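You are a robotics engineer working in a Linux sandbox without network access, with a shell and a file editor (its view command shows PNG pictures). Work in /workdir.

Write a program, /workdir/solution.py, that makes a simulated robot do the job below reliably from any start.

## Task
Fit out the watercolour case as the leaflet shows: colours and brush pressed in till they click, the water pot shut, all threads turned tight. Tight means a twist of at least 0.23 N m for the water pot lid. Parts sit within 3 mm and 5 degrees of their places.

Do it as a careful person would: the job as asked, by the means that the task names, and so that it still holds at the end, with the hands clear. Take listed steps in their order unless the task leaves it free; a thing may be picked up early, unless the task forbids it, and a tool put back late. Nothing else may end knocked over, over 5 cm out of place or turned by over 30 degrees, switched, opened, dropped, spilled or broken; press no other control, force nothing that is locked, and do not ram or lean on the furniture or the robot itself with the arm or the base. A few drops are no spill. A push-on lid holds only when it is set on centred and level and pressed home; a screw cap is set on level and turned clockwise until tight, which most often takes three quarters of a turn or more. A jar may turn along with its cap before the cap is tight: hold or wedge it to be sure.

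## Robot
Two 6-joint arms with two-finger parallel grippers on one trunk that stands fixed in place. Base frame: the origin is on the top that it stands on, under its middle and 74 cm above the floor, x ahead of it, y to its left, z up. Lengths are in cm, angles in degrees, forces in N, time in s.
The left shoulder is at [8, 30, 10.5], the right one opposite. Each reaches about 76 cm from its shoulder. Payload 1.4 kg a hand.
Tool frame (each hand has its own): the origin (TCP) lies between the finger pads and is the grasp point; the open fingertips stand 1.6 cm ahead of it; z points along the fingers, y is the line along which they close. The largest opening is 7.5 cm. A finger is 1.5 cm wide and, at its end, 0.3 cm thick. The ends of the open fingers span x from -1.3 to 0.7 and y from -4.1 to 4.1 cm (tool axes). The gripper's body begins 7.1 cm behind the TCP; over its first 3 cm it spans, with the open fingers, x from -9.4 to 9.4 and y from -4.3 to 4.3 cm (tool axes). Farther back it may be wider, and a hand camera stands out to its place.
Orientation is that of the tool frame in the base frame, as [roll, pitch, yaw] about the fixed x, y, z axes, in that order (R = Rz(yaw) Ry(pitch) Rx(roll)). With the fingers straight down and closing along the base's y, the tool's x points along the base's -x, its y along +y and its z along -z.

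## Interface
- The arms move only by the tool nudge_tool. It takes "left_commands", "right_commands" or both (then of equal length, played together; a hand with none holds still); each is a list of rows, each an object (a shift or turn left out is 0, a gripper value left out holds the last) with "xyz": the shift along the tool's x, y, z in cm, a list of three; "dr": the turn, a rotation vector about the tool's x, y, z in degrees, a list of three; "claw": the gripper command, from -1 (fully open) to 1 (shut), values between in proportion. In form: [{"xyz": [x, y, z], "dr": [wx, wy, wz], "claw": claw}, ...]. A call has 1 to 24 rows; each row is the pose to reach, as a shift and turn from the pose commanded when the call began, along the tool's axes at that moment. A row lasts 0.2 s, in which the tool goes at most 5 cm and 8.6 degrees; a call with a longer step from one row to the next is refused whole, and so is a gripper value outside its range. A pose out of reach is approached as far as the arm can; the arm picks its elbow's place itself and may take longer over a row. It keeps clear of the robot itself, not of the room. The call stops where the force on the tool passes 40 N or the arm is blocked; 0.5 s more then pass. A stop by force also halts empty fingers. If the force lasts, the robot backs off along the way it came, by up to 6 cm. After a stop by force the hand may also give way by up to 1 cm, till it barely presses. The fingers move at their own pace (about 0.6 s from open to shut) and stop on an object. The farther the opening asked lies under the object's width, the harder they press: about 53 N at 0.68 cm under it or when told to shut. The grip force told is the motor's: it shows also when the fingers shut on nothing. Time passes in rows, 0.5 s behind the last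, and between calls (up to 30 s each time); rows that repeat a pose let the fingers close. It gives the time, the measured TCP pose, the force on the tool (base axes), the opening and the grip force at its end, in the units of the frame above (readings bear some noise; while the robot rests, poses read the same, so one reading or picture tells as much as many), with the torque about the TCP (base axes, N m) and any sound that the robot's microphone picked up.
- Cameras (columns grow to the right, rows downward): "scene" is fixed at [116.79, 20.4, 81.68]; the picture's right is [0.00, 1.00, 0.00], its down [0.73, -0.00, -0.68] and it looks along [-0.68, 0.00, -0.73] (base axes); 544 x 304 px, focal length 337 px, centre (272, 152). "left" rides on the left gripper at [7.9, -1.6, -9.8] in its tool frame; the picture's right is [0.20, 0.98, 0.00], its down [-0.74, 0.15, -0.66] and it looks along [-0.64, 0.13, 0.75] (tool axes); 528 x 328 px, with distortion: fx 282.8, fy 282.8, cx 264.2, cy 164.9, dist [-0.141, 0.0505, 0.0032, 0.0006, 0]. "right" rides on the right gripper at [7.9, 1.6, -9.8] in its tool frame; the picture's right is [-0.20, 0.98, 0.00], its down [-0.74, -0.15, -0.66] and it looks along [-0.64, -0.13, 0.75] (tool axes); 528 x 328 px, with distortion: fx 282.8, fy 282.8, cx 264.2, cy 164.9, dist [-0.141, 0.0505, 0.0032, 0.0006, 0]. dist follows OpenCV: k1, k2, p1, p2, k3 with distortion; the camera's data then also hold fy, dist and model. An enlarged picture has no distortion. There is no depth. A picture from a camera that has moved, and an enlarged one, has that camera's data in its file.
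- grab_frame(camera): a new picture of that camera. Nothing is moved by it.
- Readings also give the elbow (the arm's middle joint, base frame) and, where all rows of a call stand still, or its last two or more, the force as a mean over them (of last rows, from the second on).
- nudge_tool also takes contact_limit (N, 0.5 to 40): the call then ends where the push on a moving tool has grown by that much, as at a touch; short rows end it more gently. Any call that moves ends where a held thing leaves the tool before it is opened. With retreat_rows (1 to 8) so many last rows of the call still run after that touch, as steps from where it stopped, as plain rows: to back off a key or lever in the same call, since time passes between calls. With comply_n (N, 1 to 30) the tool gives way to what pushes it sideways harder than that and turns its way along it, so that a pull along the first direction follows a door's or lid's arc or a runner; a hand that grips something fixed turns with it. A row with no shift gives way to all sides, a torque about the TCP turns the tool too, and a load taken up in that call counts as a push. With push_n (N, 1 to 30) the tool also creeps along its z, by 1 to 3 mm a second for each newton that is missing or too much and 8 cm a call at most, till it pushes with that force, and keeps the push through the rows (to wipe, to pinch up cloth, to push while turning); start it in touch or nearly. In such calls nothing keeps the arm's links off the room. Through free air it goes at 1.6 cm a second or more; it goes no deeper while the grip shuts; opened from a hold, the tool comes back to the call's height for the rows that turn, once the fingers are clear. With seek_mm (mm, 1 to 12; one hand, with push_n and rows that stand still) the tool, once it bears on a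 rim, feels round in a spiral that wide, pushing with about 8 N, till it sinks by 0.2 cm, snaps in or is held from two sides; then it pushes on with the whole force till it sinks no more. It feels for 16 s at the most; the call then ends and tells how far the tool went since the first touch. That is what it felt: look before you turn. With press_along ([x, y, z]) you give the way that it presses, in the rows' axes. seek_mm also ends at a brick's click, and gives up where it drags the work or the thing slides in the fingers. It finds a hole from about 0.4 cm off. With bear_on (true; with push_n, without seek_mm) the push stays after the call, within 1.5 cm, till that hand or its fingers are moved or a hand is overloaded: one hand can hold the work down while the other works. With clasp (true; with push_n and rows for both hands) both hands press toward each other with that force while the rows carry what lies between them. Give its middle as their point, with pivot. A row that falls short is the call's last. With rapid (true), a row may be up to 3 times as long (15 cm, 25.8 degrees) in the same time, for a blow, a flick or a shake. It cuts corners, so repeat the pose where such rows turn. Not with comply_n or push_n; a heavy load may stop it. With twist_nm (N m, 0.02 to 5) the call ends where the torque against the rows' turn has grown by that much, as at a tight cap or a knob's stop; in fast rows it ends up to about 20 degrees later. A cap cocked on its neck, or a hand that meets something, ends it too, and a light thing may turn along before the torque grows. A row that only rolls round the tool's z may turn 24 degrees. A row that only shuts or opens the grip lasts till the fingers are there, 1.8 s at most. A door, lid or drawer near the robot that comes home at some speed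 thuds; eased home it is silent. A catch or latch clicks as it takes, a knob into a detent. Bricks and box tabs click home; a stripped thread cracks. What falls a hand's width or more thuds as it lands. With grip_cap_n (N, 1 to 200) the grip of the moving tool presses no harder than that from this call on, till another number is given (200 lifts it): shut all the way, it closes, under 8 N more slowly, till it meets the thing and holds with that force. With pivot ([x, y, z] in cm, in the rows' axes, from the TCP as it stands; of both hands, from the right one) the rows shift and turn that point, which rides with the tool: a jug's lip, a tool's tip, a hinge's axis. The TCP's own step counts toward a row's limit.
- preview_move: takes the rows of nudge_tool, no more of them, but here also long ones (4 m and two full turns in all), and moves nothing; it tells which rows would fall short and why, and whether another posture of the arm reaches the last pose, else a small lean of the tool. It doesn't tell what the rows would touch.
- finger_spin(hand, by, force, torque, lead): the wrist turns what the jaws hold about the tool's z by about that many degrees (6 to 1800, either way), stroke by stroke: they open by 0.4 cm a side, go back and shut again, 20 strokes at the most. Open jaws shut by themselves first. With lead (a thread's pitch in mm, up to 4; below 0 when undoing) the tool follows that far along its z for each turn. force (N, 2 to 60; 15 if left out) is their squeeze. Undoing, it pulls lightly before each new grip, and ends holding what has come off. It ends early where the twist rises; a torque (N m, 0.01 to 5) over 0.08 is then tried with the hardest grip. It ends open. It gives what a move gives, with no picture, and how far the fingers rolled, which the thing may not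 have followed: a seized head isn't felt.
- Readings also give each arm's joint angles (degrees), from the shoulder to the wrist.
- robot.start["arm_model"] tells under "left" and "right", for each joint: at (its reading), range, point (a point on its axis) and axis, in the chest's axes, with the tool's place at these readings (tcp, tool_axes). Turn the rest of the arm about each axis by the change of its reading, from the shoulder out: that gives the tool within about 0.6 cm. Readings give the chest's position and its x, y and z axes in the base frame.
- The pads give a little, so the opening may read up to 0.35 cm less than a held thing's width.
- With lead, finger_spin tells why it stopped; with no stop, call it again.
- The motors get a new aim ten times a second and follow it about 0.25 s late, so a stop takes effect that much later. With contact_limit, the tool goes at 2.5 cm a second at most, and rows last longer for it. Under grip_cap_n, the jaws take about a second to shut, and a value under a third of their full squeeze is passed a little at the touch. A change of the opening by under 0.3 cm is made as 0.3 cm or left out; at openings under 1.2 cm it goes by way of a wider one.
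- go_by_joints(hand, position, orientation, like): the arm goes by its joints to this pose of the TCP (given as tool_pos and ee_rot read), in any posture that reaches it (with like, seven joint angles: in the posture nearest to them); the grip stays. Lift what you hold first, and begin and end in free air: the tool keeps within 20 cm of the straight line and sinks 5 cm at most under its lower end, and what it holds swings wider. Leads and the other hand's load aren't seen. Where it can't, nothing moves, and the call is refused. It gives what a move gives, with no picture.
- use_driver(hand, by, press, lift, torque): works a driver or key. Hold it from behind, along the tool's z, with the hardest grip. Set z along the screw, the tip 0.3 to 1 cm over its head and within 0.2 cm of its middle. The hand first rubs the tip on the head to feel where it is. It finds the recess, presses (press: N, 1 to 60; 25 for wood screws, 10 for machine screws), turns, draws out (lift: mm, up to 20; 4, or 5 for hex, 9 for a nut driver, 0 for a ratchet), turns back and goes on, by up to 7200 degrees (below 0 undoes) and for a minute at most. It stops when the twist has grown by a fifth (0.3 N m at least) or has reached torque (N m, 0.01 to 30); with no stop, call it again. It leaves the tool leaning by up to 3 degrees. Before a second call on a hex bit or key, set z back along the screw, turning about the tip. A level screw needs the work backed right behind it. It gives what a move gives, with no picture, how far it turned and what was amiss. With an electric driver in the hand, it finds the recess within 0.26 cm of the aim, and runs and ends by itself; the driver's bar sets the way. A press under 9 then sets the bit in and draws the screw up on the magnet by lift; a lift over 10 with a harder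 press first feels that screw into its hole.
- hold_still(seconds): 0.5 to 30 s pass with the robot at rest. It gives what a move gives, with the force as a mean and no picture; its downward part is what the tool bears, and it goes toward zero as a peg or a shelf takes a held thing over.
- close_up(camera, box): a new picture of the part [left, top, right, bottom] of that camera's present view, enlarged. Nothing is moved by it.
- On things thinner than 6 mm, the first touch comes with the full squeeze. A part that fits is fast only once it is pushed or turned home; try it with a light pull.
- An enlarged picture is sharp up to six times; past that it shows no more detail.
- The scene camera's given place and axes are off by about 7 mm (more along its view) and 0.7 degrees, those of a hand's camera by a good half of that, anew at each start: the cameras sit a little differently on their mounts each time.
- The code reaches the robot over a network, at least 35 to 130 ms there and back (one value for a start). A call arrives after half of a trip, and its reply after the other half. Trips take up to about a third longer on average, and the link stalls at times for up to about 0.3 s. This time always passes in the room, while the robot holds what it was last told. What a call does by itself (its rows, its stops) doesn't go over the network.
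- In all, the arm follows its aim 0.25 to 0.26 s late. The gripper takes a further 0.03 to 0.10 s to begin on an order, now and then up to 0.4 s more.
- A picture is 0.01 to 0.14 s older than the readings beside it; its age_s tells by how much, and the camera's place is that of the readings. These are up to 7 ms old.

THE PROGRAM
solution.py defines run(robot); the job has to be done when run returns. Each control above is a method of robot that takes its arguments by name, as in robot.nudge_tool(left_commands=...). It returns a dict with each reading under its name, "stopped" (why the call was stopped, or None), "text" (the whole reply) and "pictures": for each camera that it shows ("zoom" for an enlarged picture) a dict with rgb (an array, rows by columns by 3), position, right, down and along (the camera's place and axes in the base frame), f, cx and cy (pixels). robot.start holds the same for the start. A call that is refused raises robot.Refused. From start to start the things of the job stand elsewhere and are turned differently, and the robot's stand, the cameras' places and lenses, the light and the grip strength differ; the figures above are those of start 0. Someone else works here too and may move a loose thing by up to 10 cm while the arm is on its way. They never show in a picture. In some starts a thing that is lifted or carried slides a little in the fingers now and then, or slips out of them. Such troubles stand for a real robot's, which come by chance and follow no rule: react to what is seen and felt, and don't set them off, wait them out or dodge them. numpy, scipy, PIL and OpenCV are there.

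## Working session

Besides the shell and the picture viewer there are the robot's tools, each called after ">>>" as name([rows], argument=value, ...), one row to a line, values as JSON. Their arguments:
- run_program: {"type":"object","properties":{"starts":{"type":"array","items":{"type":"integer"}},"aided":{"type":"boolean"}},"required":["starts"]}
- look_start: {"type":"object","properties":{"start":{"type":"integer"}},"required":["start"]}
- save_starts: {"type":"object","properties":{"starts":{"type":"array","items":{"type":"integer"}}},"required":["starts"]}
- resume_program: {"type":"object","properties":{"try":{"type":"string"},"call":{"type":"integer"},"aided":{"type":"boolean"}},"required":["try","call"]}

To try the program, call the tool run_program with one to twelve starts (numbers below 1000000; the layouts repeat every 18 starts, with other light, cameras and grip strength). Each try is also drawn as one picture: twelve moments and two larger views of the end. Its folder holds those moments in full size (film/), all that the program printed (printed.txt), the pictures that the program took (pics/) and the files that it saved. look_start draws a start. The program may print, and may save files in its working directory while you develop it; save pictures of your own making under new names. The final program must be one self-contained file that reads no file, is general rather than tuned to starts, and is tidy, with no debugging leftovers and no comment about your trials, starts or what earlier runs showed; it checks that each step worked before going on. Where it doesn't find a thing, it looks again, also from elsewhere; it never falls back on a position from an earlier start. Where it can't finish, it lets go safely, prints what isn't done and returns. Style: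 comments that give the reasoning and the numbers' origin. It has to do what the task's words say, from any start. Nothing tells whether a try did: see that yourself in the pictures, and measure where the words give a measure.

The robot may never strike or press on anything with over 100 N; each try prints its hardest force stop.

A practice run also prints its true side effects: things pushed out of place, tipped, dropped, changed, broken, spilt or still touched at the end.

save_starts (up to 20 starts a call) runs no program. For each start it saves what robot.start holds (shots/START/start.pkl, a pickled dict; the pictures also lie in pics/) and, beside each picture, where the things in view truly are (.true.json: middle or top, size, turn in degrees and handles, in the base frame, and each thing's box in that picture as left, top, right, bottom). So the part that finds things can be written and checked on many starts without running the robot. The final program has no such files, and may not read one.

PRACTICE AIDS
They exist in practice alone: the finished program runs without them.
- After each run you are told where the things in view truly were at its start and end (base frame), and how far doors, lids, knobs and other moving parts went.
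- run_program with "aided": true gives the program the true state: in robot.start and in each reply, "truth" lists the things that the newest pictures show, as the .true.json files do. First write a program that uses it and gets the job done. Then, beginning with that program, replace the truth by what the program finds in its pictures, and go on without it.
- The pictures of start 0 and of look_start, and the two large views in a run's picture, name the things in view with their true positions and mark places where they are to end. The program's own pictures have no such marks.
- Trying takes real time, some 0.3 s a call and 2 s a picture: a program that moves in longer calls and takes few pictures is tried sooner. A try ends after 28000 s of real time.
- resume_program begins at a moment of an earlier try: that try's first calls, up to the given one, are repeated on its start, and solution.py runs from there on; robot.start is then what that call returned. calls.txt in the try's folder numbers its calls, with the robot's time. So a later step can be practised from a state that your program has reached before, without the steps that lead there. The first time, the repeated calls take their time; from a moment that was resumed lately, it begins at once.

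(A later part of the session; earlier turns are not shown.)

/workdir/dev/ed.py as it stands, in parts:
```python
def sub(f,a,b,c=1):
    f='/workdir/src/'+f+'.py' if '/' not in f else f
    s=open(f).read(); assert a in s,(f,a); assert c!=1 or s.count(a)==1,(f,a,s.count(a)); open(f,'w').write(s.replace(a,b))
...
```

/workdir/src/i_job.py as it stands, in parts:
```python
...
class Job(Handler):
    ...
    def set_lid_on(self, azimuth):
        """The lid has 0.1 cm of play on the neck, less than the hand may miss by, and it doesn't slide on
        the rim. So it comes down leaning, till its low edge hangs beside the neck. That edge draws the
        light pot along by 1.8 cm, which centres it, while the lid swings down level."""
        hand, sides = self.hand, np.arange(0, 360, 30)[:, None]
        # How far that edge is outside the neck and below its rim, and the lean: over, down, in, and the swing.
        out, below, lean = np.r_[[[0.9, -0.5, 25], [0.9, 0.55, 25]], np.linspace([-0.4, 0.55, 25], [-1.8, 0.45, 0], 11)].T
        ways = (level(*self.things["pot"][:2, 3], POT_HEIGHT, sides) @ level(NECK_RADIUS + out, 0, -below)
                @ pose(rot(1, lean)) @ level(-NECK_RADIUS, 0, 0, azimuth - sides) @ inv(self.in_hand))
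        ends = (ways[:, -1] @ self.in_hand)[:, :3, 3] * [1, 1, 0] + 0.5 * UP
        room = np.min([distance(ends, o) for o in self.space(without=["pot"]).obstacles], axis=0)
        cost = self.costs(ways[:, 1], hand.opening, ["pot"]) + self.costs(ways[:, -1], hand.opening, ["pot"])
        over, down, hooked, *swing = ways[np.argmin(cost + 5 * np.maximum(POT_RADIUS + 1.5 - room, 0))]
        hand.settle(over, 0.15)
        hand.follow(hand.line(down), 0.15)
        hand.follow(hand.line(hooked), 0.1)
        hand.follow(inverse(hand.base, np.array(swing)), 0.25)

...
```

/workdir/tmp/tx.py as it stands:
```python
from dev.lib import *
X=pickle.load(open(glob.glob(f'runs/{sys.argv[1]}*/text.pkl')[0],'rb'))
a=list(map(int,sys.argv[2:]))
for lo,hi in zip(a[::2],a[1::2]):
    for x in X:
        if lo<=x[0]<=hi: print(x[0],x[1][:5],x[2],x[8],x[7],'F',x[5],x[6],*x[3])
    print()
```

```bash
cd /workdir && cat src/f_hand.py src/b_things.py; cat dev/log.py dev/ed.py
```

```text
# ======================================================================================
# Moving a hand. The joints stop short of their aim by their friction, and the motors' readings
# are off by some degrees; both are learnt while the program runs.
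# ======================================================================================

def plain(values):
    return [float(v) for v in values]


# What sets the true arm apart from its readings, with the likely values and their spreads: each
# joint's zero, the sag of four joints under gravity, each joint's play, the camera's mount (shift
# and turn), and the stand (height, roll, pitch). The waist's zero only turns the whole map.
ZERO, SAG, PLAY, MOUNT, STAND = (slice(a, b) for a, b in itertools.pairwise((0, 6, 10, 16, 22, 25)))
LIKELY = np.r_[[0] * 6, [0.3] * 4, -0.14, -0.06, -0.02, -0.11, -0.14, -0.1, [0] * 9]
SPREAD = np.r_[0, [2.5] * 5, [0.6] * 4, [0.1] * 6, [0.35] * 3, [0.5] * 3, 0.4, 0.7, 0.7]
HOME = np.array([0.0, 25, 75, 80, 0, 0])  # the posture that the arms start in
STIFFNESS = np.radians([80, 80, 80, 10, 10, 10])  # N m for a degree of each joint, from touches


def gravity_levers(q):
    """The weight's torque on shoulder, elbow, wrist pitch and wrist yaw, scaled to about 1."""
    shoulder, elbow, wrist, T = links(pose(), q)
    hand, out = carry(T, [-4.4, 0, -11]), heading(q[..., 0])
    s, e, w, h = ((p * out).sum(-1) for p in (shoulder, elbow, wrist, hand))
    return np.stack([(h + 0.7 * w + 1.2 * e - 2.9 * s) / 100, (h + 0.7 * w - 1.7 * e) / 50, (h - w) / 12,
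                     ((hand - wrist) * np.cross(UP, out)).sum(-1) / 6], -1)


def joint_errors(errors, read, sense):
    """True less read joint angles; sense tells which way each joint has moved last."""
    result = errors[ZERO] + errors[PLAY] * sense + 0 * read
    result[..., 1:5] += errors[SAG] * gravity_levers(read)
    return result


def true_base(errors, side):
    """Where the arm with these errors has to stand for its TCP to be read right in the home
    posture, as it is on this robot."""
    height, roll, pitch = errors[STAND]
    base = pose(p=WAIST[side]) @ twist([0, 0, height, roll, pitch, 0])
    off = forward(base, HOME + joint_errors(errors, HOME, 0)) - forward(pose(p=WAIST[side]), HOME)
    return shifted(base, -off[:3, 3] * [1, 1, 0])


class Link:
    """The robot's controls. Any reply may bring sounds, and brings the readings of both hands."""

    def __init__(self, robot):
        self.robot, self.start, self.heard, self.hands = robot, robot.start, [], []

    def __getattr__(self, control):
        def call(**arguments):
            try:
                reply = getattr(self.robot, control)(**arguments)
            except self.robot.Refused as refusal:
                raise Trouble(f"the robot refused: {refusal}")
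            self.heard += [line for line in reply["text"].splitlines() if line.startswith("heard")]
            for hand in self.hands:
                if hand.side + "_joint angles" in reply:
                    hand.take(reply)
            return reply
        return call


class Hand:
    def __init__(self, robot, side):
        self.robot, self.side = robot, side
        self.errors, self.nominal = LIKELY.copy(), pose(p=WAIST[side])
        self.frame = np.eye(4)  # from this arm's map to the one in use
        # How far each joint trails its aim when it has moved up, and down.
        self.lag = np.array([[0.4, 1.05, 0.9, 1.3, 1.1, 0.95], [0.4, 1.4, 1.2, 1.3, 1.1, 0.95]])
        self.aim, self.read, self.sense = None, None, np.zeros(6)
        self.take(robot.start)
        robot.hands.append(self)
        self.mount = inv(self.read_pose) @ View(robot.start["pictures"][side]).T
        self.grip = 1 - self.opening / 3.75

    def take(self, reply):
        """Note the readings of a reply."""
        self.reply, before = reply, self.read
        turn = Rotation.from_euler("xyz", reply[self.side + "_ee_rot"], degrees=True).as_matrix()
        self.read_pose = pose(turn, reply[self.side + "_tool_pos"])
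        j, s = reply[self.side + "_joint angles"], MIRROR[self.side]
        self.read = np.array([s * j[0], j[1], j[3], j[4], s * (j[5] - 90), s * j[6]])
        fine = inverse(self.nominal, self.read_pose)  # the pose is told with more digits
        if np.abs(fine - self.read).max() < 0.2:
            self.read = fine
        if before is not None:
            self.sense = np.clip(self.sense + (self.read - before) / 0.12, -1, 1)
        self.opening = reply[self.side + "_gripper_width"]

    @property
    def base(self):
        return self.frame @ true_base(self.errors, self.side)

    @property
    def q(self):
        """The true joint angles."""
        return self.read + joint_errors(self.errors, self.read, self.sense)

    @property
    def pose(self):
        return forward(self.base, self.q)

    def camera(self, errors, read, sense):
        true = read + joint_errors(errors, read, sense)
        return forward(self.frame @ true_base(errors, self.side), true) @ self.mount @ twist(errors[MOUNT])

    def fit(self, sights, split):
        """The errors with which these sights of the case (readings, senses, its pose in the camera's
        frame) agree best, if it was moved before the one numbered split. Gives the misfit, split,
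        the errors, and the case's first and last pose."""
        read, sense, seen = (np.array(column) for column in zip(*sights))
        ends = (self.camera(self.errors, read, sense) @ seen)[[0, -1]]
        ends, count = level(ends[:, 0, 3], ends[:, 1, 3], 0, yaw_of(ends)), len(LIKELY)

        def unpack(x):
            dx, dy, turn = x[count:].reshape(2, 3).T
            cases = (ends @ level(dx, dy, 0, turn))[(np.arange(len(sights)) >= split).astype(int)]
            return LIKELY + SPREAD * x[:count], cases

        def misses(x):
            errors, cases = unpack(x)
            off = untwist(inv(cases) @ self.camera(errors, read, sense) @ seen)
            return np.r_[x[:count], x[count:] / 100, (off / [0.1, 0.1, 0.1, 0.25, 0.25, 0.25]).ravel()]  # a picture's scatter

        result = least_squares(misses, np.zeros(count + 6), loss="soft_l1")
        errors, cases = unpack(result.x)
        return result.cost + 8 * (split > 0), split, errors, cases[0], cases[-1]

    def look(self):
        """A picture, with the camera's true pose."""
        view = View(self.robot.grab_frame(camera=self.side)["pictures"][self.side])
        view.T = self.camera(self.errors, self.read, self.sense)
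        return view

    def anchor(self):
        """Rows count from the commanded pose, which can't be read: set it to a known one. The robot
        refuses that close to its other hand; the readings then have to do, till learn finds them off."""
        T = self.read_pose
        angles = Rotation.from_matrix(T[:3, :3]).as_euler("xyz", degrees=True)
        with contextlib.suppress(Trouble):
            self.robot.go_by_joints(hand=self.side, position=plain(T[:3, 3]), orientation=plain(angles),
                                    like=plain(self.reply[self.side + "_joint angles"]))
        self.aim = T

    def command(self, aims, **options):
        """Command the motors to these angles in turn; tells why it stopped, if it did."""
        if self.aim is None:
            self.anchor()
        poses, way = forward(self.nominal, np.clip(aims, LOWEST + 0.3, HIGHEST - 0.3)), []
        for a, b in zip([self.aim, *poses], poses):
            step = untwist(inv(a) @ b)
            count = int(max(norm(step[:3]) / 4.9, norm(step[3:]) / 8.4)) + 1  # a row's limits
            way += list(between(a, b, np.arange(1, count + 1) / count))
        for k in range(0, len(way), 24):
            part = way[k:k + 24]
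            rows = [{"xyz": plain(s[:3]), "dr": plain(s[3:]), "claw": float(np.clip(self.grip, -1, 1))}
                    for s in untwist(inv(self.aim) @ np.array(part))]
            stopped = self.robot.nudge_tool(**{self.side + "_commands": rows}, **options)["stopped"]
            self.aim = None if stopped else part[-1]
            if stopped:
                return stopped
        return None

    @property
    def aims(self):
        """The angles that the motors are commanded to."""
        if self.aim is None:
            self.anchor()
        aims = inverse(self.nominal, self.aim)
        return self.read if np.isnan(aims).any() else aims

    def lags(self, q):
        """The same in this posture: the shoulder's friction grows with the weight that it bears."""
        return self.lag * [1, 0.3 + 1.17 * abs(gravity_levers(q)[0]), 1, 1, 1, 1]

    def follow(self, way, pace=1.0, press=0.0, **options):
        """Move through these true postures, each joint led by its lag and its play; with press,
        bear down with that force (N) on the way."""
        way = np.concatenate([self.q[None], np.atleast_2d(way)])
        poses = forward(self.base, way)
        steps = untwist(inv(poses[:-1]) @ poses[1:])
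        rows = np.max([norm(steps[:, :3], axis=1) / 3.6, norm(steps[:, 3:], axis=1) / 6.5, np.abs(np.diff(way, axis=0)).max(1) / 8], axis=0)
        # The real joints differ from the model's by the base's shift, most of all at a stretch. If that
        # difference changes by over 0.7 degrees a row, the hand strays from its readings by centimetres.
        drift = np.nan_to_num(np.abs(np.diff(inverse(self.nominal, poses) - way, axis=0)), nan=1.5).max(1)
        rows = np.r_[0, np.cumsum(np.maximum(rows / pace, drift / 0.4) + 1e-6)]
        marks = np.linspace(0, rows[-1], int(rows[-1]) + 2)[1:]
        at, sense, moved, aims = self.q, self.sense, np.zeros(6, bool), []
        for q in np.stack([np.interp(marks, rows, joint) for joint in way.T], -1):
            moves = np.abs(q - at) > 0.08
            sense, at, moved = np.where(moves, np.sign(q - at), sense), np.where(moves, q, at), moved | moves
            wanted = q - joint_errors(self.errors, q - joint_errors(self.errors, q, sense), sense)
            # A joint that is to stay is aimed at the middle of its friction, where it won't creep.
            up, down = self.lags(q)
            aims.append(wanted + np.where(moved, np.where(sense > 0, up, -down), (up - down) / 2))
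            if press:
                aims[-1] += self.strain(q, -press * UP)
        stopped = self.command(np.array(aims + aims[-1:]), **options)
        self.sense = np.where(moved, sense, self.sense)
        self.miss = np.where(moved, wanted - self.read, 0)
        return stopped

    def learn(self):
        """After a move through free air, take in by how much the joints missed. Near its own body
        and at full stretch the robot departs from the command and takes long to come to rest; that
        says nothing about friction, and the commanded pose is then unknown."""
        if np.abs(self.miss).max() > 1.6:
            self.robot.hold_still(seconds=2)
            self.aim = None
        elif 35 < self.read[2] < 130:
            miss = 0.5 * np.clip(self.miss, -0.5, 0.5)
            self.lag = np.clip(self.lag + [miss * (self.sense > 0), -miss * (self.sense < 0)], 0.1, 2.5)

    def room(self, Q):
        """How far postures are from the joints' ends, and from an elbow so straight that it is unsteady."""
        real = inverse(self.nominal, forward(self.base, Q))
        return np.minimum(leeway(Q), np.nan_to_num(np.minimum(Q, real)[..., 2]) - 22)

    def reaches(self, poses):
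        """Whether the robot would let the tool go through these poses."""
        Q = inverse(self.base, poses)
        aims = forward(self.nominal, Q - joint_errors(self.errors, Q, 0))
        if self.aim is None:
            self.anchor()
        rows = [{"xyz": plain(s[:3]), "dr": plain(s[3:])} for s in untwist(inv(self.aim) @ aims)]
        return "every row is in reach" in self.robot.preview_move(**{self.side + "_commands": rows})["text"]

    def line(self, goal):
        """The postures on the TCP's straight way to a pose."""
        step = untwist(inv(self.pose) @ goal)
        count = int(max(norm(step[:3]), norm(step[3:]) / 3)) + 1
        way = inverse(self.base, between(self.pose, goal, np.arange(1, count + 1) / count))
        if leeway(way).min() < 0:
            raise Trouble("the way leaves the arm's reach")
        return way

    def move(self, goal, pace=0.5):
        """Go straight to a pose, through free air."""
        if self.follow(self.line(goal), pace):
            raise Trouble("the hand met something: " + self.reply["stopped"])
        self.learn()

    def settle(self, goal, within=0.1):
        """The same, and again until the TCP is that near; tells how near it got. A joint that sticks
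        may then jump by a degree or two, so each further try asks for less."""
        for slack in (1, 1, 1.3, 2, 3, 3):
            self.move(goal)
            if norm(self.pose[:3, 3] - goal[:3, 3]) < slack * within:
                break
        return norm(self.pose[:3, 3] - goal[:3, 3])

    def strain(self, q, forces):
        """A joint is a spring: how far past its place it is to be aimed for a force (N, base axes)."""
        return np.degrees(forces @ jacobian(self.base, q)[:3]) / 100 / STIFFNESS

    def bear(self, forces):
        """With the tool on something, exert these forces in turn, over and above the joints' friction."""
        beyond = self.strain(self.q, np.array(forces))
        return self.command(self.read + beyond + np.clip(beyond / 0.3, -1, 1) * self.lags(self.q).mean(0))

    def relax(self):
        """Stop pressing."""
        self.command(self.read + (self.lag[:1] - self.lag[1:]) / 2)

    def set_opening(self, opening, **options):
        self.grip = 1 - opening / 3.75
        self.command([self.aims], **options)


# ======================================================================================
# The things of the job. Sizes are measured in pictures of them. The case's frame lies on the
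# table under the middle of its board, with x along its length toward the ring.
# ======================================================================================

COLOURS = ["yellow", "orange", "red", "pink", "purple", "blue", "teal", "green", "brown", "black"]
# The leaflet lists the back row, then the front row, each from the ring's end.
ORDER = COLOURS[4::-1] + COLOURS[:4:-1]
ROUND = ["lid", "pot", "shut pot"]
LOOSE = COLOURS + ["brush"] + ROUND
BOARD = np.array([27.0, 15.0, 1.6])
WELLS = {name: np.array([-10.9 + 3.9 * (i % 5), 4.4 - 5.2 * (i // 5), 1.2])
         for i, name in enumerate(COLOURS)}
LABEL = np.array([1.73, 2.64])  # the colour on a well's floor
BLOCK = np.array([2.2, 3.2, 1.6])
SNAP = 0.1  # how far a block sinks below the well's floor as it clicks
PAINT = np.array([1.9, 2.9])  # the colour on a block's white top
RING, RING_RADIUS, RING_TOP = np.array([10.1, 2.6, 1.6]), 2.45, 2.7
CLIPS, CLIP_TOP = np.array([[-4.3, -5.6, 0.0], [2.7, -5.6, 0.0]]), 3.0
POT_RADIUS, POT_HEIGHT, NECK_RADIUS, MOUTH_RADIUS = 2.0, 4.4, 1.8, 1.58
LID_RADIUS, LID_HEIGHT = 2.1, 1.4
LID_SET, LID_SHUT = 4.1, 3.65  # the height of its lower rim when set on the pot, and when screwed down
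PITCH = 0.32  # how far it sinks in a turn
HEIGHTS = {"lid": LID_HEIGHT, "pot": POT_HEIGHT, "shut pot": LID_SHUT + LID_HEIGHT, "brush": 1.2,
           **dict.fromkeys(COLOURS, BLOCK[2])}
# The brush's frame lies under its axis, halfway between the places that the clips take.
BRUSH_RADIUS, BRUSH_ENDS, HANDLE_END = 0.6, (-8.0, 9.3), 4.5
BRUSH_SEAT, REST_HEIGHT = np.array([-0.8, -5.6, 2.07]), 1.2
LEAFLET, LEAFLET_LEAN, LEAFLET_FOOT = np.array([42.0, 30.0]), 28.0, 19.3
FOOT_PLATE = np.array([7.2, 20.0])  # the dark plate that each arm stands on


def solid(T, centre, half, radius=0.0, margin=0.0):
    """An obstacle: a box in the frame T whose upright edges are rounded by radius."""
    return inv(T @ pose(p=centre)), np.array(half, float), radius, margin


def solids_of(name, T):
    """The obstacles that stand for a thing at the pose T."""
    if name == "case":
        return [solid(T, UP * BOARD[2] / 2, BOARD / 2),
                solid(T, RING, (0, 0, RING_TOP - RING[2]), RING_RADIUS)] + [
                    solid(T, clip, (0.3, 0.85, CLIP_TOP)) for clip in CLIPS]
    if name == "leaflet":
        # It falls over at a touch and is only seen from afar, hence the margin.
        board = T @ pose(rot(0, -LEAFLET_LEAN))
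        return [solid(board, UP * LEAFLET[1] / 2, (LEAFLET[0] / 2, 0.2, LEAFLET[1] / 2), 0, 1.5),
                solid(T, (0, LEAFLET_FOOT / 2, 0), (LEAFLET[0] / 2, LEAFLET_FOOT / 2, 0.4))]
    if name in ROUND:
        return [solid(T, UP * HEIGHTS[name] / 2, UP * HEIGHTS[name] / 2, POT_RADIUS if name == "pot" else LID_RADIUS)]
    if name == "brush":
        a, b = BRUSH_ENDS
        return [solid(T, ((a + b) / 2, 0, BRUSH_RADIUS), ((b - a) / 2, BRUSH_RADIUS, BRUSH_RADIUS))]
    if name == "rest":
        return [solid(T, (0, 0, 0.15), (4.1, 1.2, 0.15))] + [
            solid(T, (x, 0, 0.85), (0.6, 1.2, 0.85)) for x in (-3.5, 3.5)]
    return [solid(T, UP * BLOCK[2] / 2, BLOCK / 2)]


def balls_of(name):
    """Balls (x, y, z, radius) in a thing's frame that stand for it while it is carried."""
    if name == "brush":
        return np.array([[x, 0, BRUSH_RADIUS, BRUSH_RADIUS] for x in np.linspace(*BRUSH_ENDS, 12)])
    if name in ROUND:
        return np.array([[*(1.5 * heading(a))[:2], 0.6, 0.6] for a in range(0, 360, 45)])
    return np.array([[x, y, 0.6, 0.6] for x in (-0.6, 0.6) for y in (-1.1, 0, 1.1)])


import pickle, time, traceback
np.set_printoptions(precision=2, suppress=True, linewidth=170)
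import sys
TEXT = []; LOG = []; MOVES = []; TAG = ['']; W = []
def save(): pickle.dump(TEXT, open('text.pkl', 'wb')); pickle.dump(LOG, open('log.pkl', 'wb')); pickle.dump(MOVES, open('moves.pkl', 'wb'))
def pack(v): return dict(rgb=v.rgb.astype(np.uint8),right=v.T[:3,0],down=v.T[:3,1],along=v.T[:3,2],position=v.eye,f=v.f[0],fy=v.f[1],cx=v.centre[0]+.5,cy=v.centre[1]+.5,dist=v.dist)
_look = Hand.look
def _logged(self):
    v = _look(self); w = W and W[0]
    LOG.append(('pic', pack(v), self.pose, self.opening, TAG[0], dict(w.things) if W else None, W and w.in_hand, W and set(w.seated), W and w.held, self.reply['t'], LAST[0])); return v
Hand.look = _logged
LAST = [None]; CALLS = [0]
_ga = Link.__getattr__
def _getattr(self, control):
    f = _ga(self, control)
    def call(**k):
        CALLS[0] += 1
        r = f(**k)
        if 'truth' in r: LAST[0] = r['truth']
        s = W[0].hand.side if W else 'left'
        TEXT.append((CALLS[0], control, r.get('t'), [l for l in r['text'].splitlines() if l.startswith('heard')], r.get(s + '_tool_pos'), r.get(s + '_wrist_force'), r.get(s + '_gripper_width'), W and W[0].hand.pose[:3, 3], sys._getframe(2).f_code.co_name))
        if r['stopped']: print('  STOP', CALLS[0], r.get('t'), r['stopped'])
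        for l in r['text'].splitlines():
            if l.startswith('heard') and 'snap' not in l: print('  ', CALLS[0], r.get('t'), l)
        return r
    return call
Link.__getattr__ = _getattr
_follow = Hand.follow
def _lfollow(self, way, pace=1.0, press=0.0, **k):
    before = self.read; sense0 = self.sense; r = _follow(self, way, pace, press, **k)
    import sys
    if self.aim is not None: MOVES.append(dict(side=self.side, before=before, read=self.read, aims=self.aims, miss=self.miss, sense=self.sense, sense0=sense0, pace=pace, press=press, by=sys._getframe(1).f_code.co_name, t=self.reply['t'], lag=self.lag.copy(), held=W and W[0].held))
    return r
Hand.follow = _lfollow
def keep(w, name='state.pkl'):
    d = {k: v for k, v in vars(w).items() if k not in ('robot', 'hands', 'hand', 'other', 'view')}
    d['side'] = w.hand.side; d['HANDS'] = {s: {k: getattr(h, k) for k in ('errors', 'lag', 'mount', 'frame', 'grip', 'sense')} for s, h in w.hands.items()}
    pickle.dump(d, open(name, 'wb'))
def revive(robot, path):
    r = robot.hold_still(seconds=0.5)
    robot.start = {**r, 'pictures': {s: robot.grab_frame(camera=s)['pictures'][s] for s in MIRROR}}
    w = Job(robot); d = pickle.load(open(path, 'rb')); side = d.pop('side')
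    w.hand, w.other = sorted(w.hands.values(), key=lambda h: h.side != side)
    for s, v in d.pop('HANDS').items(): vars(w.hands[s]).update(v)
    vars(w).update(d)
    for n in LOOSE: w.doubts.setdefault(n, 2)
    return w
_init = Job.__init__
def _linit(self, robot): _init(self, robot); W[:] = [self]
Job.__init__ = _linit
def traced(cls, name, show=lambda *a, **k: ''):
    f = getattr(cls, name)
    def g(self, *a, **k):
        print(' .', CALLS[0], name, show(self, *a, **k), end=''); return f(self, *a, **k)
    g.__name__ = name; setattr(cls, name, g)
traced(Job, 'search', lambda s, n: n); traced(Job, 'drag', lambda s, n, T, d: '%s %s t%.0f %s' % (n, s.things[n][:2, 3].round(), tilt_of(T), d[:2].round())); traced(Job, 'set_down', lambda s, n: s.held); traced(Job, 'press_on_top'); traced(Job, 'put_aside', lambda s, n, a: n); traced(Job, 'ease_leaflet_back'); traced(Job, 'look_at_case'); traced(Job, 'tighten')
traced(Job, 'pick', lambda s, n, G, w: 'r%.0f t%.0f' % (norm(s.things[n][:2, 3] - WAIST[s.hand.side][:2]), tilt_of(s.things[n] @ G)))
_see_load = Job.see_load
def _lsee(self, view):
    a = self.in_hand; _see_load(self, view); d = untwist(self.in_hand @ inv(a)); d[:3] = self.in_hand[:3, 3] - a[:3, 3]
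    if norm(d[:3]) > 0.3 or norm(d[3:]) > 3.5: print('  . slid', CALLS[0], self.held, d)
Job.see_load = _lsee
_attempt = Job.attempt
def _lattempt(self, step, *a):
    TAG[0] = a[0] if a else step.__name__
    keep(self, 'state_%04d.pkl' % CALLS[0]); t0 = time.process_time()
    print('\n==' if not a else ' ==', CALLS[0], '%.0f' % self.hand.reply['t'], *(a or [step.__name__]), end='')
    return _attempt(self, step, *a)
Job.attempt = _lattempt
_run = run
def run(robot):
    try: _run(robot)
    finally: keep(W[0]); save(); print('calls', CALLS[0], 'cpu %.0f' % time.process_time())
def DEBUG(w, tag):
    if isinstance(tag, Exception):
        if not isinstance(tag, Trouble): print(''.join(traceback.format_exception(tag)[-4:]))
    else: print('', ','.join('%.2f' % x for x in tag[1:]), end='')
def sub(f,a,b,c=1):
    f='/workdir/src/'+f+'.py' if '/' not in f else f
    s=open(f).read(); assert a in s,(f,a); assert c!=1 or s.count(a)==1,(f,a,s.count(a)); open(f,'w').write(s.replace(a,b))
def cut(f,a,b,new):
    """replace from a up to (not including) b; b None = end"""
    f='/workdir/src/'+f+'.py' if '/' not in f else f
    s=open(f).read(); i=s.index(a); j=len(s) if b is None else s.index(b,i+1); open(f,'w').write(s[:i]+new+s[j:])
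```

```bash
cd /workdir && cat > tmp/ed1.py <<'E'
import sys; sys.path.insert(0,'dev')
from ed import *
sub('i_job','light pot along by 1.8 cm, which','light pot along by 1.2 cm, which')
sub('i_job','np.linspace([-0.4, 0.55, 25], [-1.8, 0.45, 0], 11)','np.linspace([-0.6, 0.55, 25], [-1.2, 0.45, 0], 11)')
E
python3 tmp/ed1.py && ./mk dev/log.py && python3 -c "
for l in (12,2,3,14,0,15,6): print(l,[n for n in range(200,300) if n%18==l])"
```

```text
12 [210, 228, 246, 264, 282]
2 [200, 218, 236, 254, 272, 290]
3 [201, 219, 237, 255, 273, 291]
14 [212, 230, 248, 266, 284]
0 [216, 234, 252, 270, 288]
15 [213, 231, 249, 267, 285]
6 [204, 222, 240, 258, 276, 294]
```

>>> run_program(starts=[210,200,201], aided=true)

```text
start 210: the program ran to its end; ended at 954 s after 691 calls; force stops 0; side effects: none; picture: runs/060_start210/film.png
truly, at the start (base frame, cm): watercolour case middle [49.1, 33.9, 1.5], turned 70.0 degrees; water pot middle [56.2, 57.6, 2.2], turned 36.0 degrees; watercolour block middle [35.4, 16.2, 0.8], turned 56.0 degrees; watercolour block middle [20.7, 11.4, 0.8], turned 53.0 degrees; watercolour block middle [70.4, 50.8, 0.8], turned 31.0 degrees; watercolour block middle [24.2, 20.2, 0.8], turned 18.0 degrees; watercolour block middle [80.2, 47.3, 0.8], turned 78.0 degrees; watercolour block middle [40.6, 12.9, 0.8], turned 20.0 degrees; watercolour block middle [31.5, 22.7, 0.8], turned 57.0 degrees; watercolour block middle [70.8, 41.1, 0.8], turned 43.0 degrees; watercolour block middle [30.1, 1.1, 0.8], turned -6.0 degrees; water pot lid middle [66.5, 56.9, 0.7], turned -145.0 degrees; travel brush middle [40.8, 51.4, 1.8], turned 57.0 degrees; brush rest middle [40.4, 50.9, 0.9], turned 57.0 degrees; watercolour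 leaflet middle [29.4, 66.7, 13.3], turned 49.0 degrees
truly, at the end (base frame, cm): watercolour case middle [49.0, 33.9, 1.5], turned 70.0 degrees; water pot middle [50.2, 44.3, 3.8], turned 8.0 degrees; watercolour block middle [41.1, 25.2, 1.9], turned -110.0 degrees; watercolour block middle [42.5, 28.9, 1.9], turned 70.0 degrees; watercolour block middle [43.8, 32.5, 1.9], turned 70.0 degrees; watercolour block middle [45.2, 36.2, 1.9], turned 70.0 degrees; watercolour block middle [46.5, 39.8, 1.9], turned 70.0 degrees; watercolour block middle [46.0, 23.4, 1.9], turned 69.0 degrees; watercolour block middle [47.4, 27.0, 1.9], turned 70.0 degrees; watercolour block middle [48.7, 30.7, 1.9], turned 69.0 degrees; watercolour block middle [50.1, 34.4, 1.9], turned 69.0 degrees; watercolour block middle [51.4, 38.0, 1.9], turned 69.0 degrees; water pot lid middle [50.2, 44.3, 5.9], turned 106.0 degrees; travel brush middle [54.2, 31.8, 2.7], turned 70.0 degrees; brush rest middle [40.4, 50.9, 0.9], turned 57.0 degrees; watercolour leaflet middle [29.4, 66.7, 13.3], turned 49.0 degrees
truly, parts that move: etching press drive gear turns from 0 (shut) to 360 (open) degrees: 0 at the start, 0 to 0 on the way, 0 at the end

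== 0 0 survey == 36 40 purple . 36 pick r21 t10 == 68 76 pink . 68 drag pink [71. 50.] t48 [-12.  -2.] . 79 pick r56 t30 . 82 pick r59 t35 . 94 set_down pink . 101 pick r28 t5 == 129 154 red . 129 pick r16 t5 == 161 186 orange . 161 pick r24 t5 == 187 218 yellow . 187 pick r33 t0 == 214 253 black . 214 pick r38 t15 == 246 287 brown . 246 drag brown [71. 41.] t51 [-9. -8.] . 256 pick r56 t30 . 261 pick r57 t30 == 305 364 green . 305 pick r27 t10 == 339 400 teal . 339 pick r39 t10 == 359 422 blue . 361 drag blue [80. 47.] t72 [-1. -0.] . 375 drag blue [79. 47.] t72 [-5. -6.] . 385 drag blue [74. 41.] t54 [-11.  -4.] . 396 pick r58 t30 . 399 pick r59 t35 . 410 set_down blue . 417 pick r28 t5 == 447 565 brush . 447 pick r40 t25
== 482 603 ready_other_hand . 508 look_at_case 
== 510 670 shut_pot . 510 pick r58 t35 . 525 set_down pot  . slid 528 pot [ 0.73 -0.12 -0.91 -0.   25.   -0.  ]
 . 535 drag lid [67. 57.] t48 [-11.  -5.] . 543 pick r54 t25 . 546 search lid . 548 pick r61 t40 . 562 set_down lid . 569 pick r31 t0 . 625 tighten  0.02 0.19 0.32 0.37
== 644 893 seat_pot . 644 set_down shut pot . 651 pick r31 t20 . 661 look_at_case  0.82,-0.00,-0.22,-0.11
== 690 951 clear_offAll parts are in place.
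calls 691 cpu 66

start 200: the program ran to its end; ended at 911 s after 671 calls; force stops 0; side effects: none; picture: runs/060_start200/film.png
truly, at the start (base frame, cm): watercolour case middle [46.8, 27.6, 1.5], turned 29.0 degrees; water pot middle [67.9, 35.3, 2.2], turned 46.0 degrees; watercolour block middle [35.3, 10.6, 0.8], turned 15.0 degrees; watercolour block middle [12.9, 11.9, 0.8], turned 89.0 degrees; watercolour block middle [24.3, 11.7, 0.8], turned 57.0 degrees; watercolour block middle [73.1, 40.8, 0.8], turned 48.0 degrees; watercolour block middle [18.1, 22.2, 0.8], turned 55.0 degrees; watercolour block middle [72.3, 56.2, 0.8], turned 70.0 degrees; watercolour block middle [47.8, 6.5, 0.8], turned 33.0 degrees; watercolour block middle [28.3, 16.2, 0.8], turned 72.0 degrees; watercolour block middle [59.9, 42.0, 0.8], turned 66.0 degrees; watercolour block middle [16.2, 6.7, 0.8], turned 15.0 degrees; water pot lid middle [68.3, 50.9, 0.7], turned -130.0 degrees; travel brush middle [39.2, 40.3, 1.8], turned 49.0 degrees; brush rest middle [38.8, 39.8, 0.9], turned 49.0 degrees; watercolour leaflet middle [31.5, 54.6, 13.3], turned 48.0 degrees
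truly, at the end (base frame, cm): watercolour case middle [46.8, 27.6, 1.5], turned 29.0 degrees; water pot middle [54.3, 34.7, 3.8], turned -102.0 degrees; watercolour block middle [35.1, 26.1, 1.9], turned 29.0 degrees; watercolour block middle [38.5, 28.0, 1.9], turned -151.0 degrees; watercolour block middle [41.9, 29.9, 1.9], turned -151.0 degrees; watercolour block middle [45.3, 31.8, 1.9], turned 29.0 degrees; watercolour block middle [48.7, 33.7, 1.9], turned 29.0 degrees; watercolour block middle [37.6, 21.5, 1.9], turned -151.0 degrees; watercolour block middle [41.0, 23.5, 1.9], turned 29.0 degrees; watercolour block middle [44.5, 25.4, 1.9], turned -151.0 degrees; watercolour block middle [47.9, 27.3, 1.9], turned 29.0 degrees; watercolour block middle [51.3, 29.2, 1.9], turned -151.0 degrees; water pot lid middle [54.3, 34.7, 5.9], turned -32.0 degrees; travel brush middle [49.4, 22.6, 2.7], turned 29.0 degrees; watercolour leaflet middle [29.2, 57.4, 13.3], turned 40.0 degrees; brush rest middle [38.8, 39.8, 0.9], turned 49.0 degrees
truly, parts that move: etching press drive gear turns from 0 (shut) to 360 (open) degrees: 0 at the start, 0 to 0 on the way, 0 at the end

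== 0 0 survey == 36 41 purple . 36 pick r14 t10 == 69 82 pink . 69 pick r45 t10 . 72 search pink . 102 put_aside pot . 102 pick r62 t45 . 115 set_down pot . 123 drag pink [73. 41.] t54 [-10.  -6.] . 132 pick r57 t40 . 134 pick r60 t40 . 145 set_down pink . 152 pick r34 t5 == 179 219 red . 179 pick r26 t5 == 204 252 orange . 204 pick r19 t0click_in: the orange doesn't go into its place
 == 243 301 yellow . 243 pick r35 t5 == 269 326 black . 269 pick r25 t15 == 298 365 brown . 298 pick r56 t40 . 308 set_down brown . 315 pick r31 t10 == 351 427 green . 351 pick r26 t5 == 373 456 teal . 373 pick r43 t10 == 406 489 blue . 408 ease_leaflet_back  . 416 drag blue [73. 56.] t63 [-12.  -2.] . 426 pick r60 t45 . 438 set_down blue . 446 pick r31 t0 == 467 591 brush . 467 pick r34 t10
== 493 616 ready_other_hand . 517 look_at_case 
== 519 668 shut_pot . 519 pick r41 t5 . 523 pick r40 t5 . 530 set_down pot . 538 drag lid [69. 51.] t48 [-11.  -4.] . 549 pick r54 t25 . 552 pick r56 t30 . 562 set_down lid . 569 pick r28 t0 . 614 tighten  0.05 0.21 0.29 0.09 0.34 0.41
== 632 859 seat_pot . 632 set_down shut pot . 639 pick r25 t20 . 650 look_at_case  0.82,0.17,0.06,-0.29
== 670 907 clear_offAll parts are in place.
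calls 671 cpu 80

start 201: the program ran to its end; ended at 717 s after 520 calls; force stops 0; side effects: none; picture: runs/060_start201/film.png
truly, at the start (base frame, cm): watercolour case middle [43.7, -32.4, 1.5], turned -38.0 degrees; water pot middle [61.6, -29.9, 2.2], turned -56.0 degrees; watercolour block middle [25.0, -39.3, 0.8], turned -52.0 degrees; watercolour block middle [14.2, -17.4, 0.8], turned -64.0 degrees; watercolour block middle [26.5, -5.3, 0.8], turned -68.0 degrees; watercolour block middle [60.6, -47.8, 0.8], turned -29.0 degrees; watercolour block middle [36.5, -8.6, 0.8], turned -70.0 degrees; watercolour block middle [73.4, -51.2, 0.8], turned -77.0 degrees; watercolour block middle [23.8, -16.4, 0.8], turned -47.0 degrees; watercolour block middle [31.5, -17.1, 0.8], turned -44.0 degrees; watercolour block middle [42.7, -50.0, 0.8], turned -93.0 degrees; watercolour block middle [21.5, -23.2, 0.8], turned -63.0 degrees; water pot lid middle [65.2, -57.7, 0.7], turned 155.0 degrees; travel brush middle [52.7, -18.3, 1.8], turned -19.0 degrees; etching press drive gear middle [44.0, 36.9, 7.0], turned to 0.0 degrees (shut 0.0, open 360.0); watercolour leaflet middle [62.2, -4.5, 13.3], turned -45.0 degrees
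truly, at the end (base frame, cm): watercolour case middle [43.7, -32.4, 1.5], turned -38.0 degrees; water pot middle [53.2, -36.6, 3.8], turned -128.0 degrees; watercolour block middle [37.8, -22.3, 1.9], turned -38.0 degrees; watercolour block middle [40.8, -24.6, 1.9], turned -38.0 degrees; watercolour block middle [43.9, -27.0, 1.9], turned 141.0 degrees; watercolour block middle [47.0, -29.4, 1.9], turned -38.0 degrees; watercolour block middle [50.1, -31.8, 1.9], turned 141.0 degrees; watercolour block middle [34.6, -26.4, 1.9], turned -39.0 degrees; watercolour block middle [37.6, -28.8, 1.9], turned -38.0 degrees; watercolour block middle [40.7, -31.1, 1.9], turned -38.0 degrees; watercolour block middle [43.8, -33.5, 1.9], turned -38.0 degrees; watercolour block middle [46.9, -35.9, 1.9], turned 142.0 degrees; water pot lid middle [53.2, -36.6, 5.9], turned 59.0 degrees; travel brush middle [40.1, -36.7, 2.7], turned -38.0 degrees; etching press drive gear middle [44.0, 36.9, 7.0], turned to 0.0 degrees (shut 0.0, open 360.0)
truly, parts that move: etching press drive gear turns from 0 (shut) to 360 (open) degrees: 0 at the start, 0 to 0 on the way, 0 at the end; etching press roller turns from 0 (shut) to 360 (open) degrees: 0 at the start, 0 to 0 on the way, 0 at the end

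== 0 0 survey == 36 42 purple . 36 pick r37 t10 == 60 75 pink . 60 pick r57 t30 == 89 107 red . 89 pick r32 t5 == 118 145 orange . 118 pick r15 t0 == 149 179 yellow . 149 pick r21 t0 == 170 203 black . 170 pick r17 t10 == 194 235 brown . 194 pick r42 t5 == 215 259 green . 215 pick r29 t0 == 236 282 teal . 236 pick r23 t0 == 267 314 blue . 267 drag blue [ 73. -51.] t57 [-11.   4.] . 278 pick r58 t35 . 281 pick r60 t40 . 294 set_down blue . 301 pick r31 t0 == 324 396 brush . 324 pick r48 t15
== 352 423 ready_other_hand . 376 look_at_case 
== 378 474 shut_pot . 378 pick r56 t30 . 389 set_down pot . 396 pick r66 t45 . 410 set_down lid . 417 pick r31 t0 . 468 tighten  0.08 0.16 0.22 0.36
== 483 665 seat_pot . 483 set_down shut pot . 490 pick r25 t20 . 500 look_at_case  0.76,-0.16,0.13,-0.18
== 519 713 clear_offAll parts are in place.
calls 520 cpu 50
```

View /workdir/runs/060_start200/film.png

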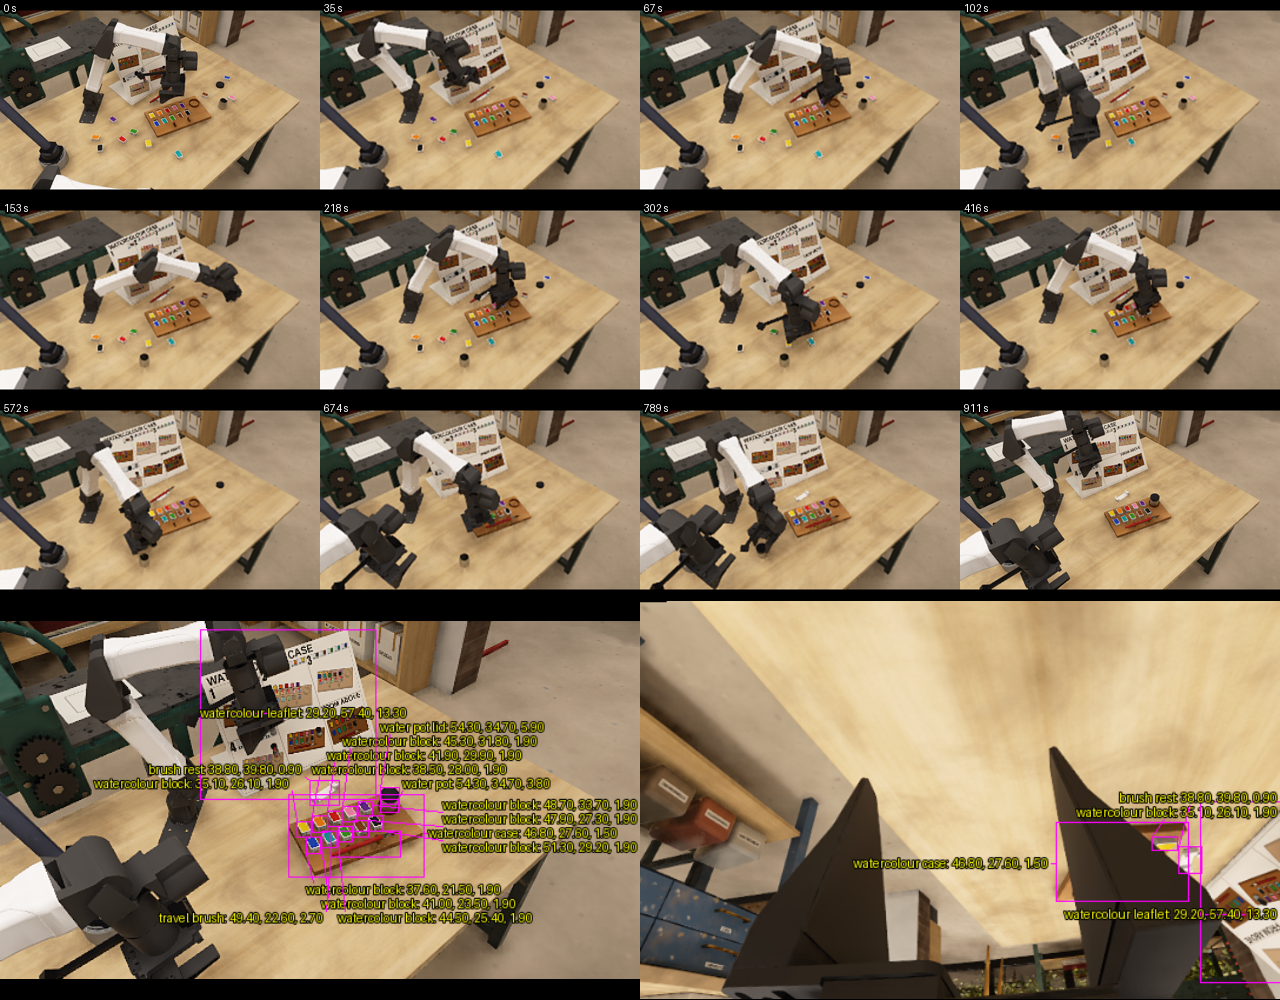

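```bash
cd /workdir && ./py tmp/tx.py 060_start200 204 243 | cut -c1-170; ./py tmp/tx.py 060_start200 614 632 | cut -c1-170
```

```text
204 nudge 252.1 follow [41.92 29.88  7.65] F [-0.6, 0.5, -2.4] 4.0
205 nudge 256.8 follow [12.58 11.94  6.28] F [2.3, -3.9, 1.3] 4.81
206 previ None hover [12.58 11.94  6.28] F None None
207 grab_ None _logged [12.58 11.94  6.28] F None None
208 nudge 258.2 follow [12.63 12.07  3.92] F [-0.9, -0.6, 3.0] 4.81
209 nudge 259.4 follow [12.63 12.1   2.41] F [-1.4, -0.2, 2.4] 4.81
210 nudge 260.9 set_opening [12.62 12.08  2.37] F [0.0, -0.9, 4.7] 3.1
211 nudge 262.2 follow [12.58 12.15  6.43] F [-0.1, -1.3, -2.4] 3.1
212 nudge 267.0 follow [38.62 28.29  7.5 ] F [-5.8, 0.1, -2.1] 3.1
213 previ None hover [38.62 28.29  7.5 ] F None None
214 grab_ None _logged [38.62 28.29  7.5 ] F None None
215 nudge 268.9 follow [38.31 27.83  5.54] F [-1.4, 0.6, 2.1] 3.1
216 nudge 269.8 follow [38.36 27.8   4.36] F [-0.1, -0.5, 2.2] 3.1
217 nudge 270.8 follow [38.44 27.83  4.37] F [-6.3, -0.7, -1.1] 3.1
218 nudge 271.8 follow [38.45 27.96  4.37] F [-0.6, -1.2, 0.0] 3.1
219 grab_ None _logged [38.45 27.97  4.37] F None None
220 nudge 273.1 follow [38.39 27.96  4.33] F [6.4, -1.0, 0.3] 3.1
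221 grab_ None _logged [38.39 27.96  4.31] F None None
222 nudge 274.7 follow [38.14 27.99  3.84] F [1.9, -0.1, 8.0] 3.1
223 nudge 277.0 bear [38.18 27.98  3.85] F [-2.3, -0.1, 8.4] 3.1
224 nudge 281.8 bear [37.79 27.93  3.86] F [1.5, -1.3, 8.8] 3.1
225 hold_ 282.9 attempt [37.78 27.92  3.85] F [2.2, -0.6, 9.1] 3.1
226 go_by 283.7 command [37.74 27.81  3.89] F [-0.8, -0.4, 1.8] 3.1
227 nudge 285.0 follow [37.88 27.79  7.91] F [-0.2, 0.1, -3.6] 3.1
228 nudge 286.0 follow [38.43 27.98  7.48] F [-0.1, -0.6, 2.6] 3.1
229 previ None hover [38.46 27.98  7.5 ] F None None
230 grab_ None _logged [38.46 27.98  7.5 ] F None None
231 nudge 287.8 follow [38.35 27.8   5.44] F [5.8, 0.6, 0.4] 3.1
232 nudge 288.8 follow [38.4  27.96  4.26] F [1.0, -0.5, 3.0] 3.1
233 nudge 289.7 follow [38.21 27.97  4.3 ] F [1.2, 0.0, -2.0] 3.1
234 nudge 290.7 follow [38.66 27.97  4.47] F [0.0, -0.1, -3.0] 3.1
235 nudge 291.7 follow [38.41 28.02  4.37] F [5.9, -0.3, 0.3] 3.1
236 grab_ None _logged [38.41 28.02  4.37] F None None
237 nudge 293.2 follow [38.25 27.94  3.78] F [-0.6, -0.1, 4.0] 3.1
238 nudge 295.6 bear [38.36 28.    3.48] F [0.9, 0.3, 6.3] 3.1
239 nudge 296.6 bear [38.39 28.04  3.42] F [2.1, 1.6, 13.8] 3.1
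240 nudge 297.5 bear [38.38 28.03  3.35] F [2.7, -0.1, 19.5] 3.1 heard: snap
241 nudge 298.3 relax [38.41 27.99  3.39] F [3.5, 0.8, 3.2] 3.1
242 nudge 299.2 set_opening [38.42 27.99  3.39] F [2.6, -1.2, 0.4] 4.0
243 nudge 300.6 follow [38.3  27.99  7.51] F [-0.5, 0.1, -3.0] 4.0

614 grab_ None _logged [22.43  5.21 13.81] F None None
615 nudge 831.9 follow [22.24 -5.6  17.79] F [0.5, 1.4, 3.2] 7.51
616 nudge 837.3 follow [21.78  6.89 18.44] F [2.8, -2.3, 2.3] 4.05
617 nudge 838.4 follow [22.29  6.28 19.46] F [1.9, -4.0, 3.2] 4.05
618 grab_ None _logged [22.29  6.28 19.46] F None None
619 nudge 840.4 follow [22.29  6.35 19.74] F [-1.9, 3.5, -4.4] 4.05
620 nudge 842.2 follow [22.29  6.34 19.76] F [-2.0, 3.5, -4.5] 4.05
621 nudge 843.2 follow [22.3   6.33 19.78] F [-1.6, 3.8, -4.9] 4.05
622 nudge 844.5 follow [22.3   6.32 19.79] F [-1.6, 2.5, -3.7] 4.05
623 nudge 845.5 set_opening [22.28  6.32 19.81] F [-0.8, 3.6, -4.4] 4.05
624 nudge 846.5 follow [22.37  6.35 19.91] F [-1.5, 2.4, -3.2] 4.05
625 nudge 847.4 follow [22.4   6.38 19.89] F [-0.8, 4.2, -3.7] 4.05
626 nudge 848.6 follow [22.47  6.33 19.91] F [-1.8, 4.4, -4.7] 4.05
627 nudge 849.6 follow [22.48  6.39 19.86] F [1.1, 1.6, -1.1] 4.05
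628 nudge 850.7 follow [22.55  6.36 19.95] F [-0.3, 3.5, -4.9] 4.05
629 nudge 851.5 relax [22.59  6.35 19.95] F [0.5, 0.2, 0.6] 4.05
630 nudge 852.9 set_opening [23.91  4.35 16.53] F [0.0, 0.1, 0.1] 7.51
631 nudge 855.1 follow [22.46 -5.25 18.5 ] F [1.0, 3.2, 1.7] 7.51
632 nudge 858.7 follow [ 19.08 -18.43  18.09] F [-1.1, -2.8, -4.0] 7.51
```

```bash
cd /workdir && ls; ls tmp/*.png | head -40; ls runs | head -30; ls runs/002*/pics | head
```

```text
__pycache__
dev
mk
pics
py
runs
shots
solution.py
src
start0
tmp
tmp/b.png
tmp/l0.png
tmp/l1.png
tmp/m0.png
tmp/m1.png
002_start0
003_start9
004_start0
005_start0
006_start0
006_start5
008_start9
009_start0
010_start0
011_start36
011_start37
011_start43
011_start45
012_start1
012_start2
012_start7
015_start1
016_start1
017_start1
018_start1
019_start4
020_start4
021_start10
022_start10
023_start10
024_start10
025_start21
026_start21
027_start40
027_start41
000_left.json
000_left.png
000_right.json
000_right.png
000_scene.json
000_scene.png
001_zoom.json
001_zoom.png
002_zoom.json
002_zoom.png
```

```bash
cd /workdir && ls pics runs/003_start9/pics runs/002_start0/pics runs/004_start0/pics | grep -v json | tr '\n' ' '; python3 -c "
from PIL import Image
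for n in 'b l0 l1 m0 m1'.split(): print(n, Image.open('tmp/%s.png'%n).size)"
```

```text
pics:  runs/002_start0/pics: 000_left.png 000_right.png 000_scene.png 001_zoom.png 002_zoom.png 003_zoom.png 004_zoom.png 005_zoom.png 006_zoom.png 007_zoom.png 008_zoom.png 009_zoom.png  runs/003_start9/pics: 000_left.png 000_right.png 000_scene.png 001_zoom.png 002_zoom.png 003_zoom.png 007_left.png  runs/004_start0/pics: 000_left.png 000_right.png 000_scene.png b (1584, 984)
l0 (1584, 1200)
l1 (1584, 1200)
m0 (1632, 912)
m1 (1632, 912)
```

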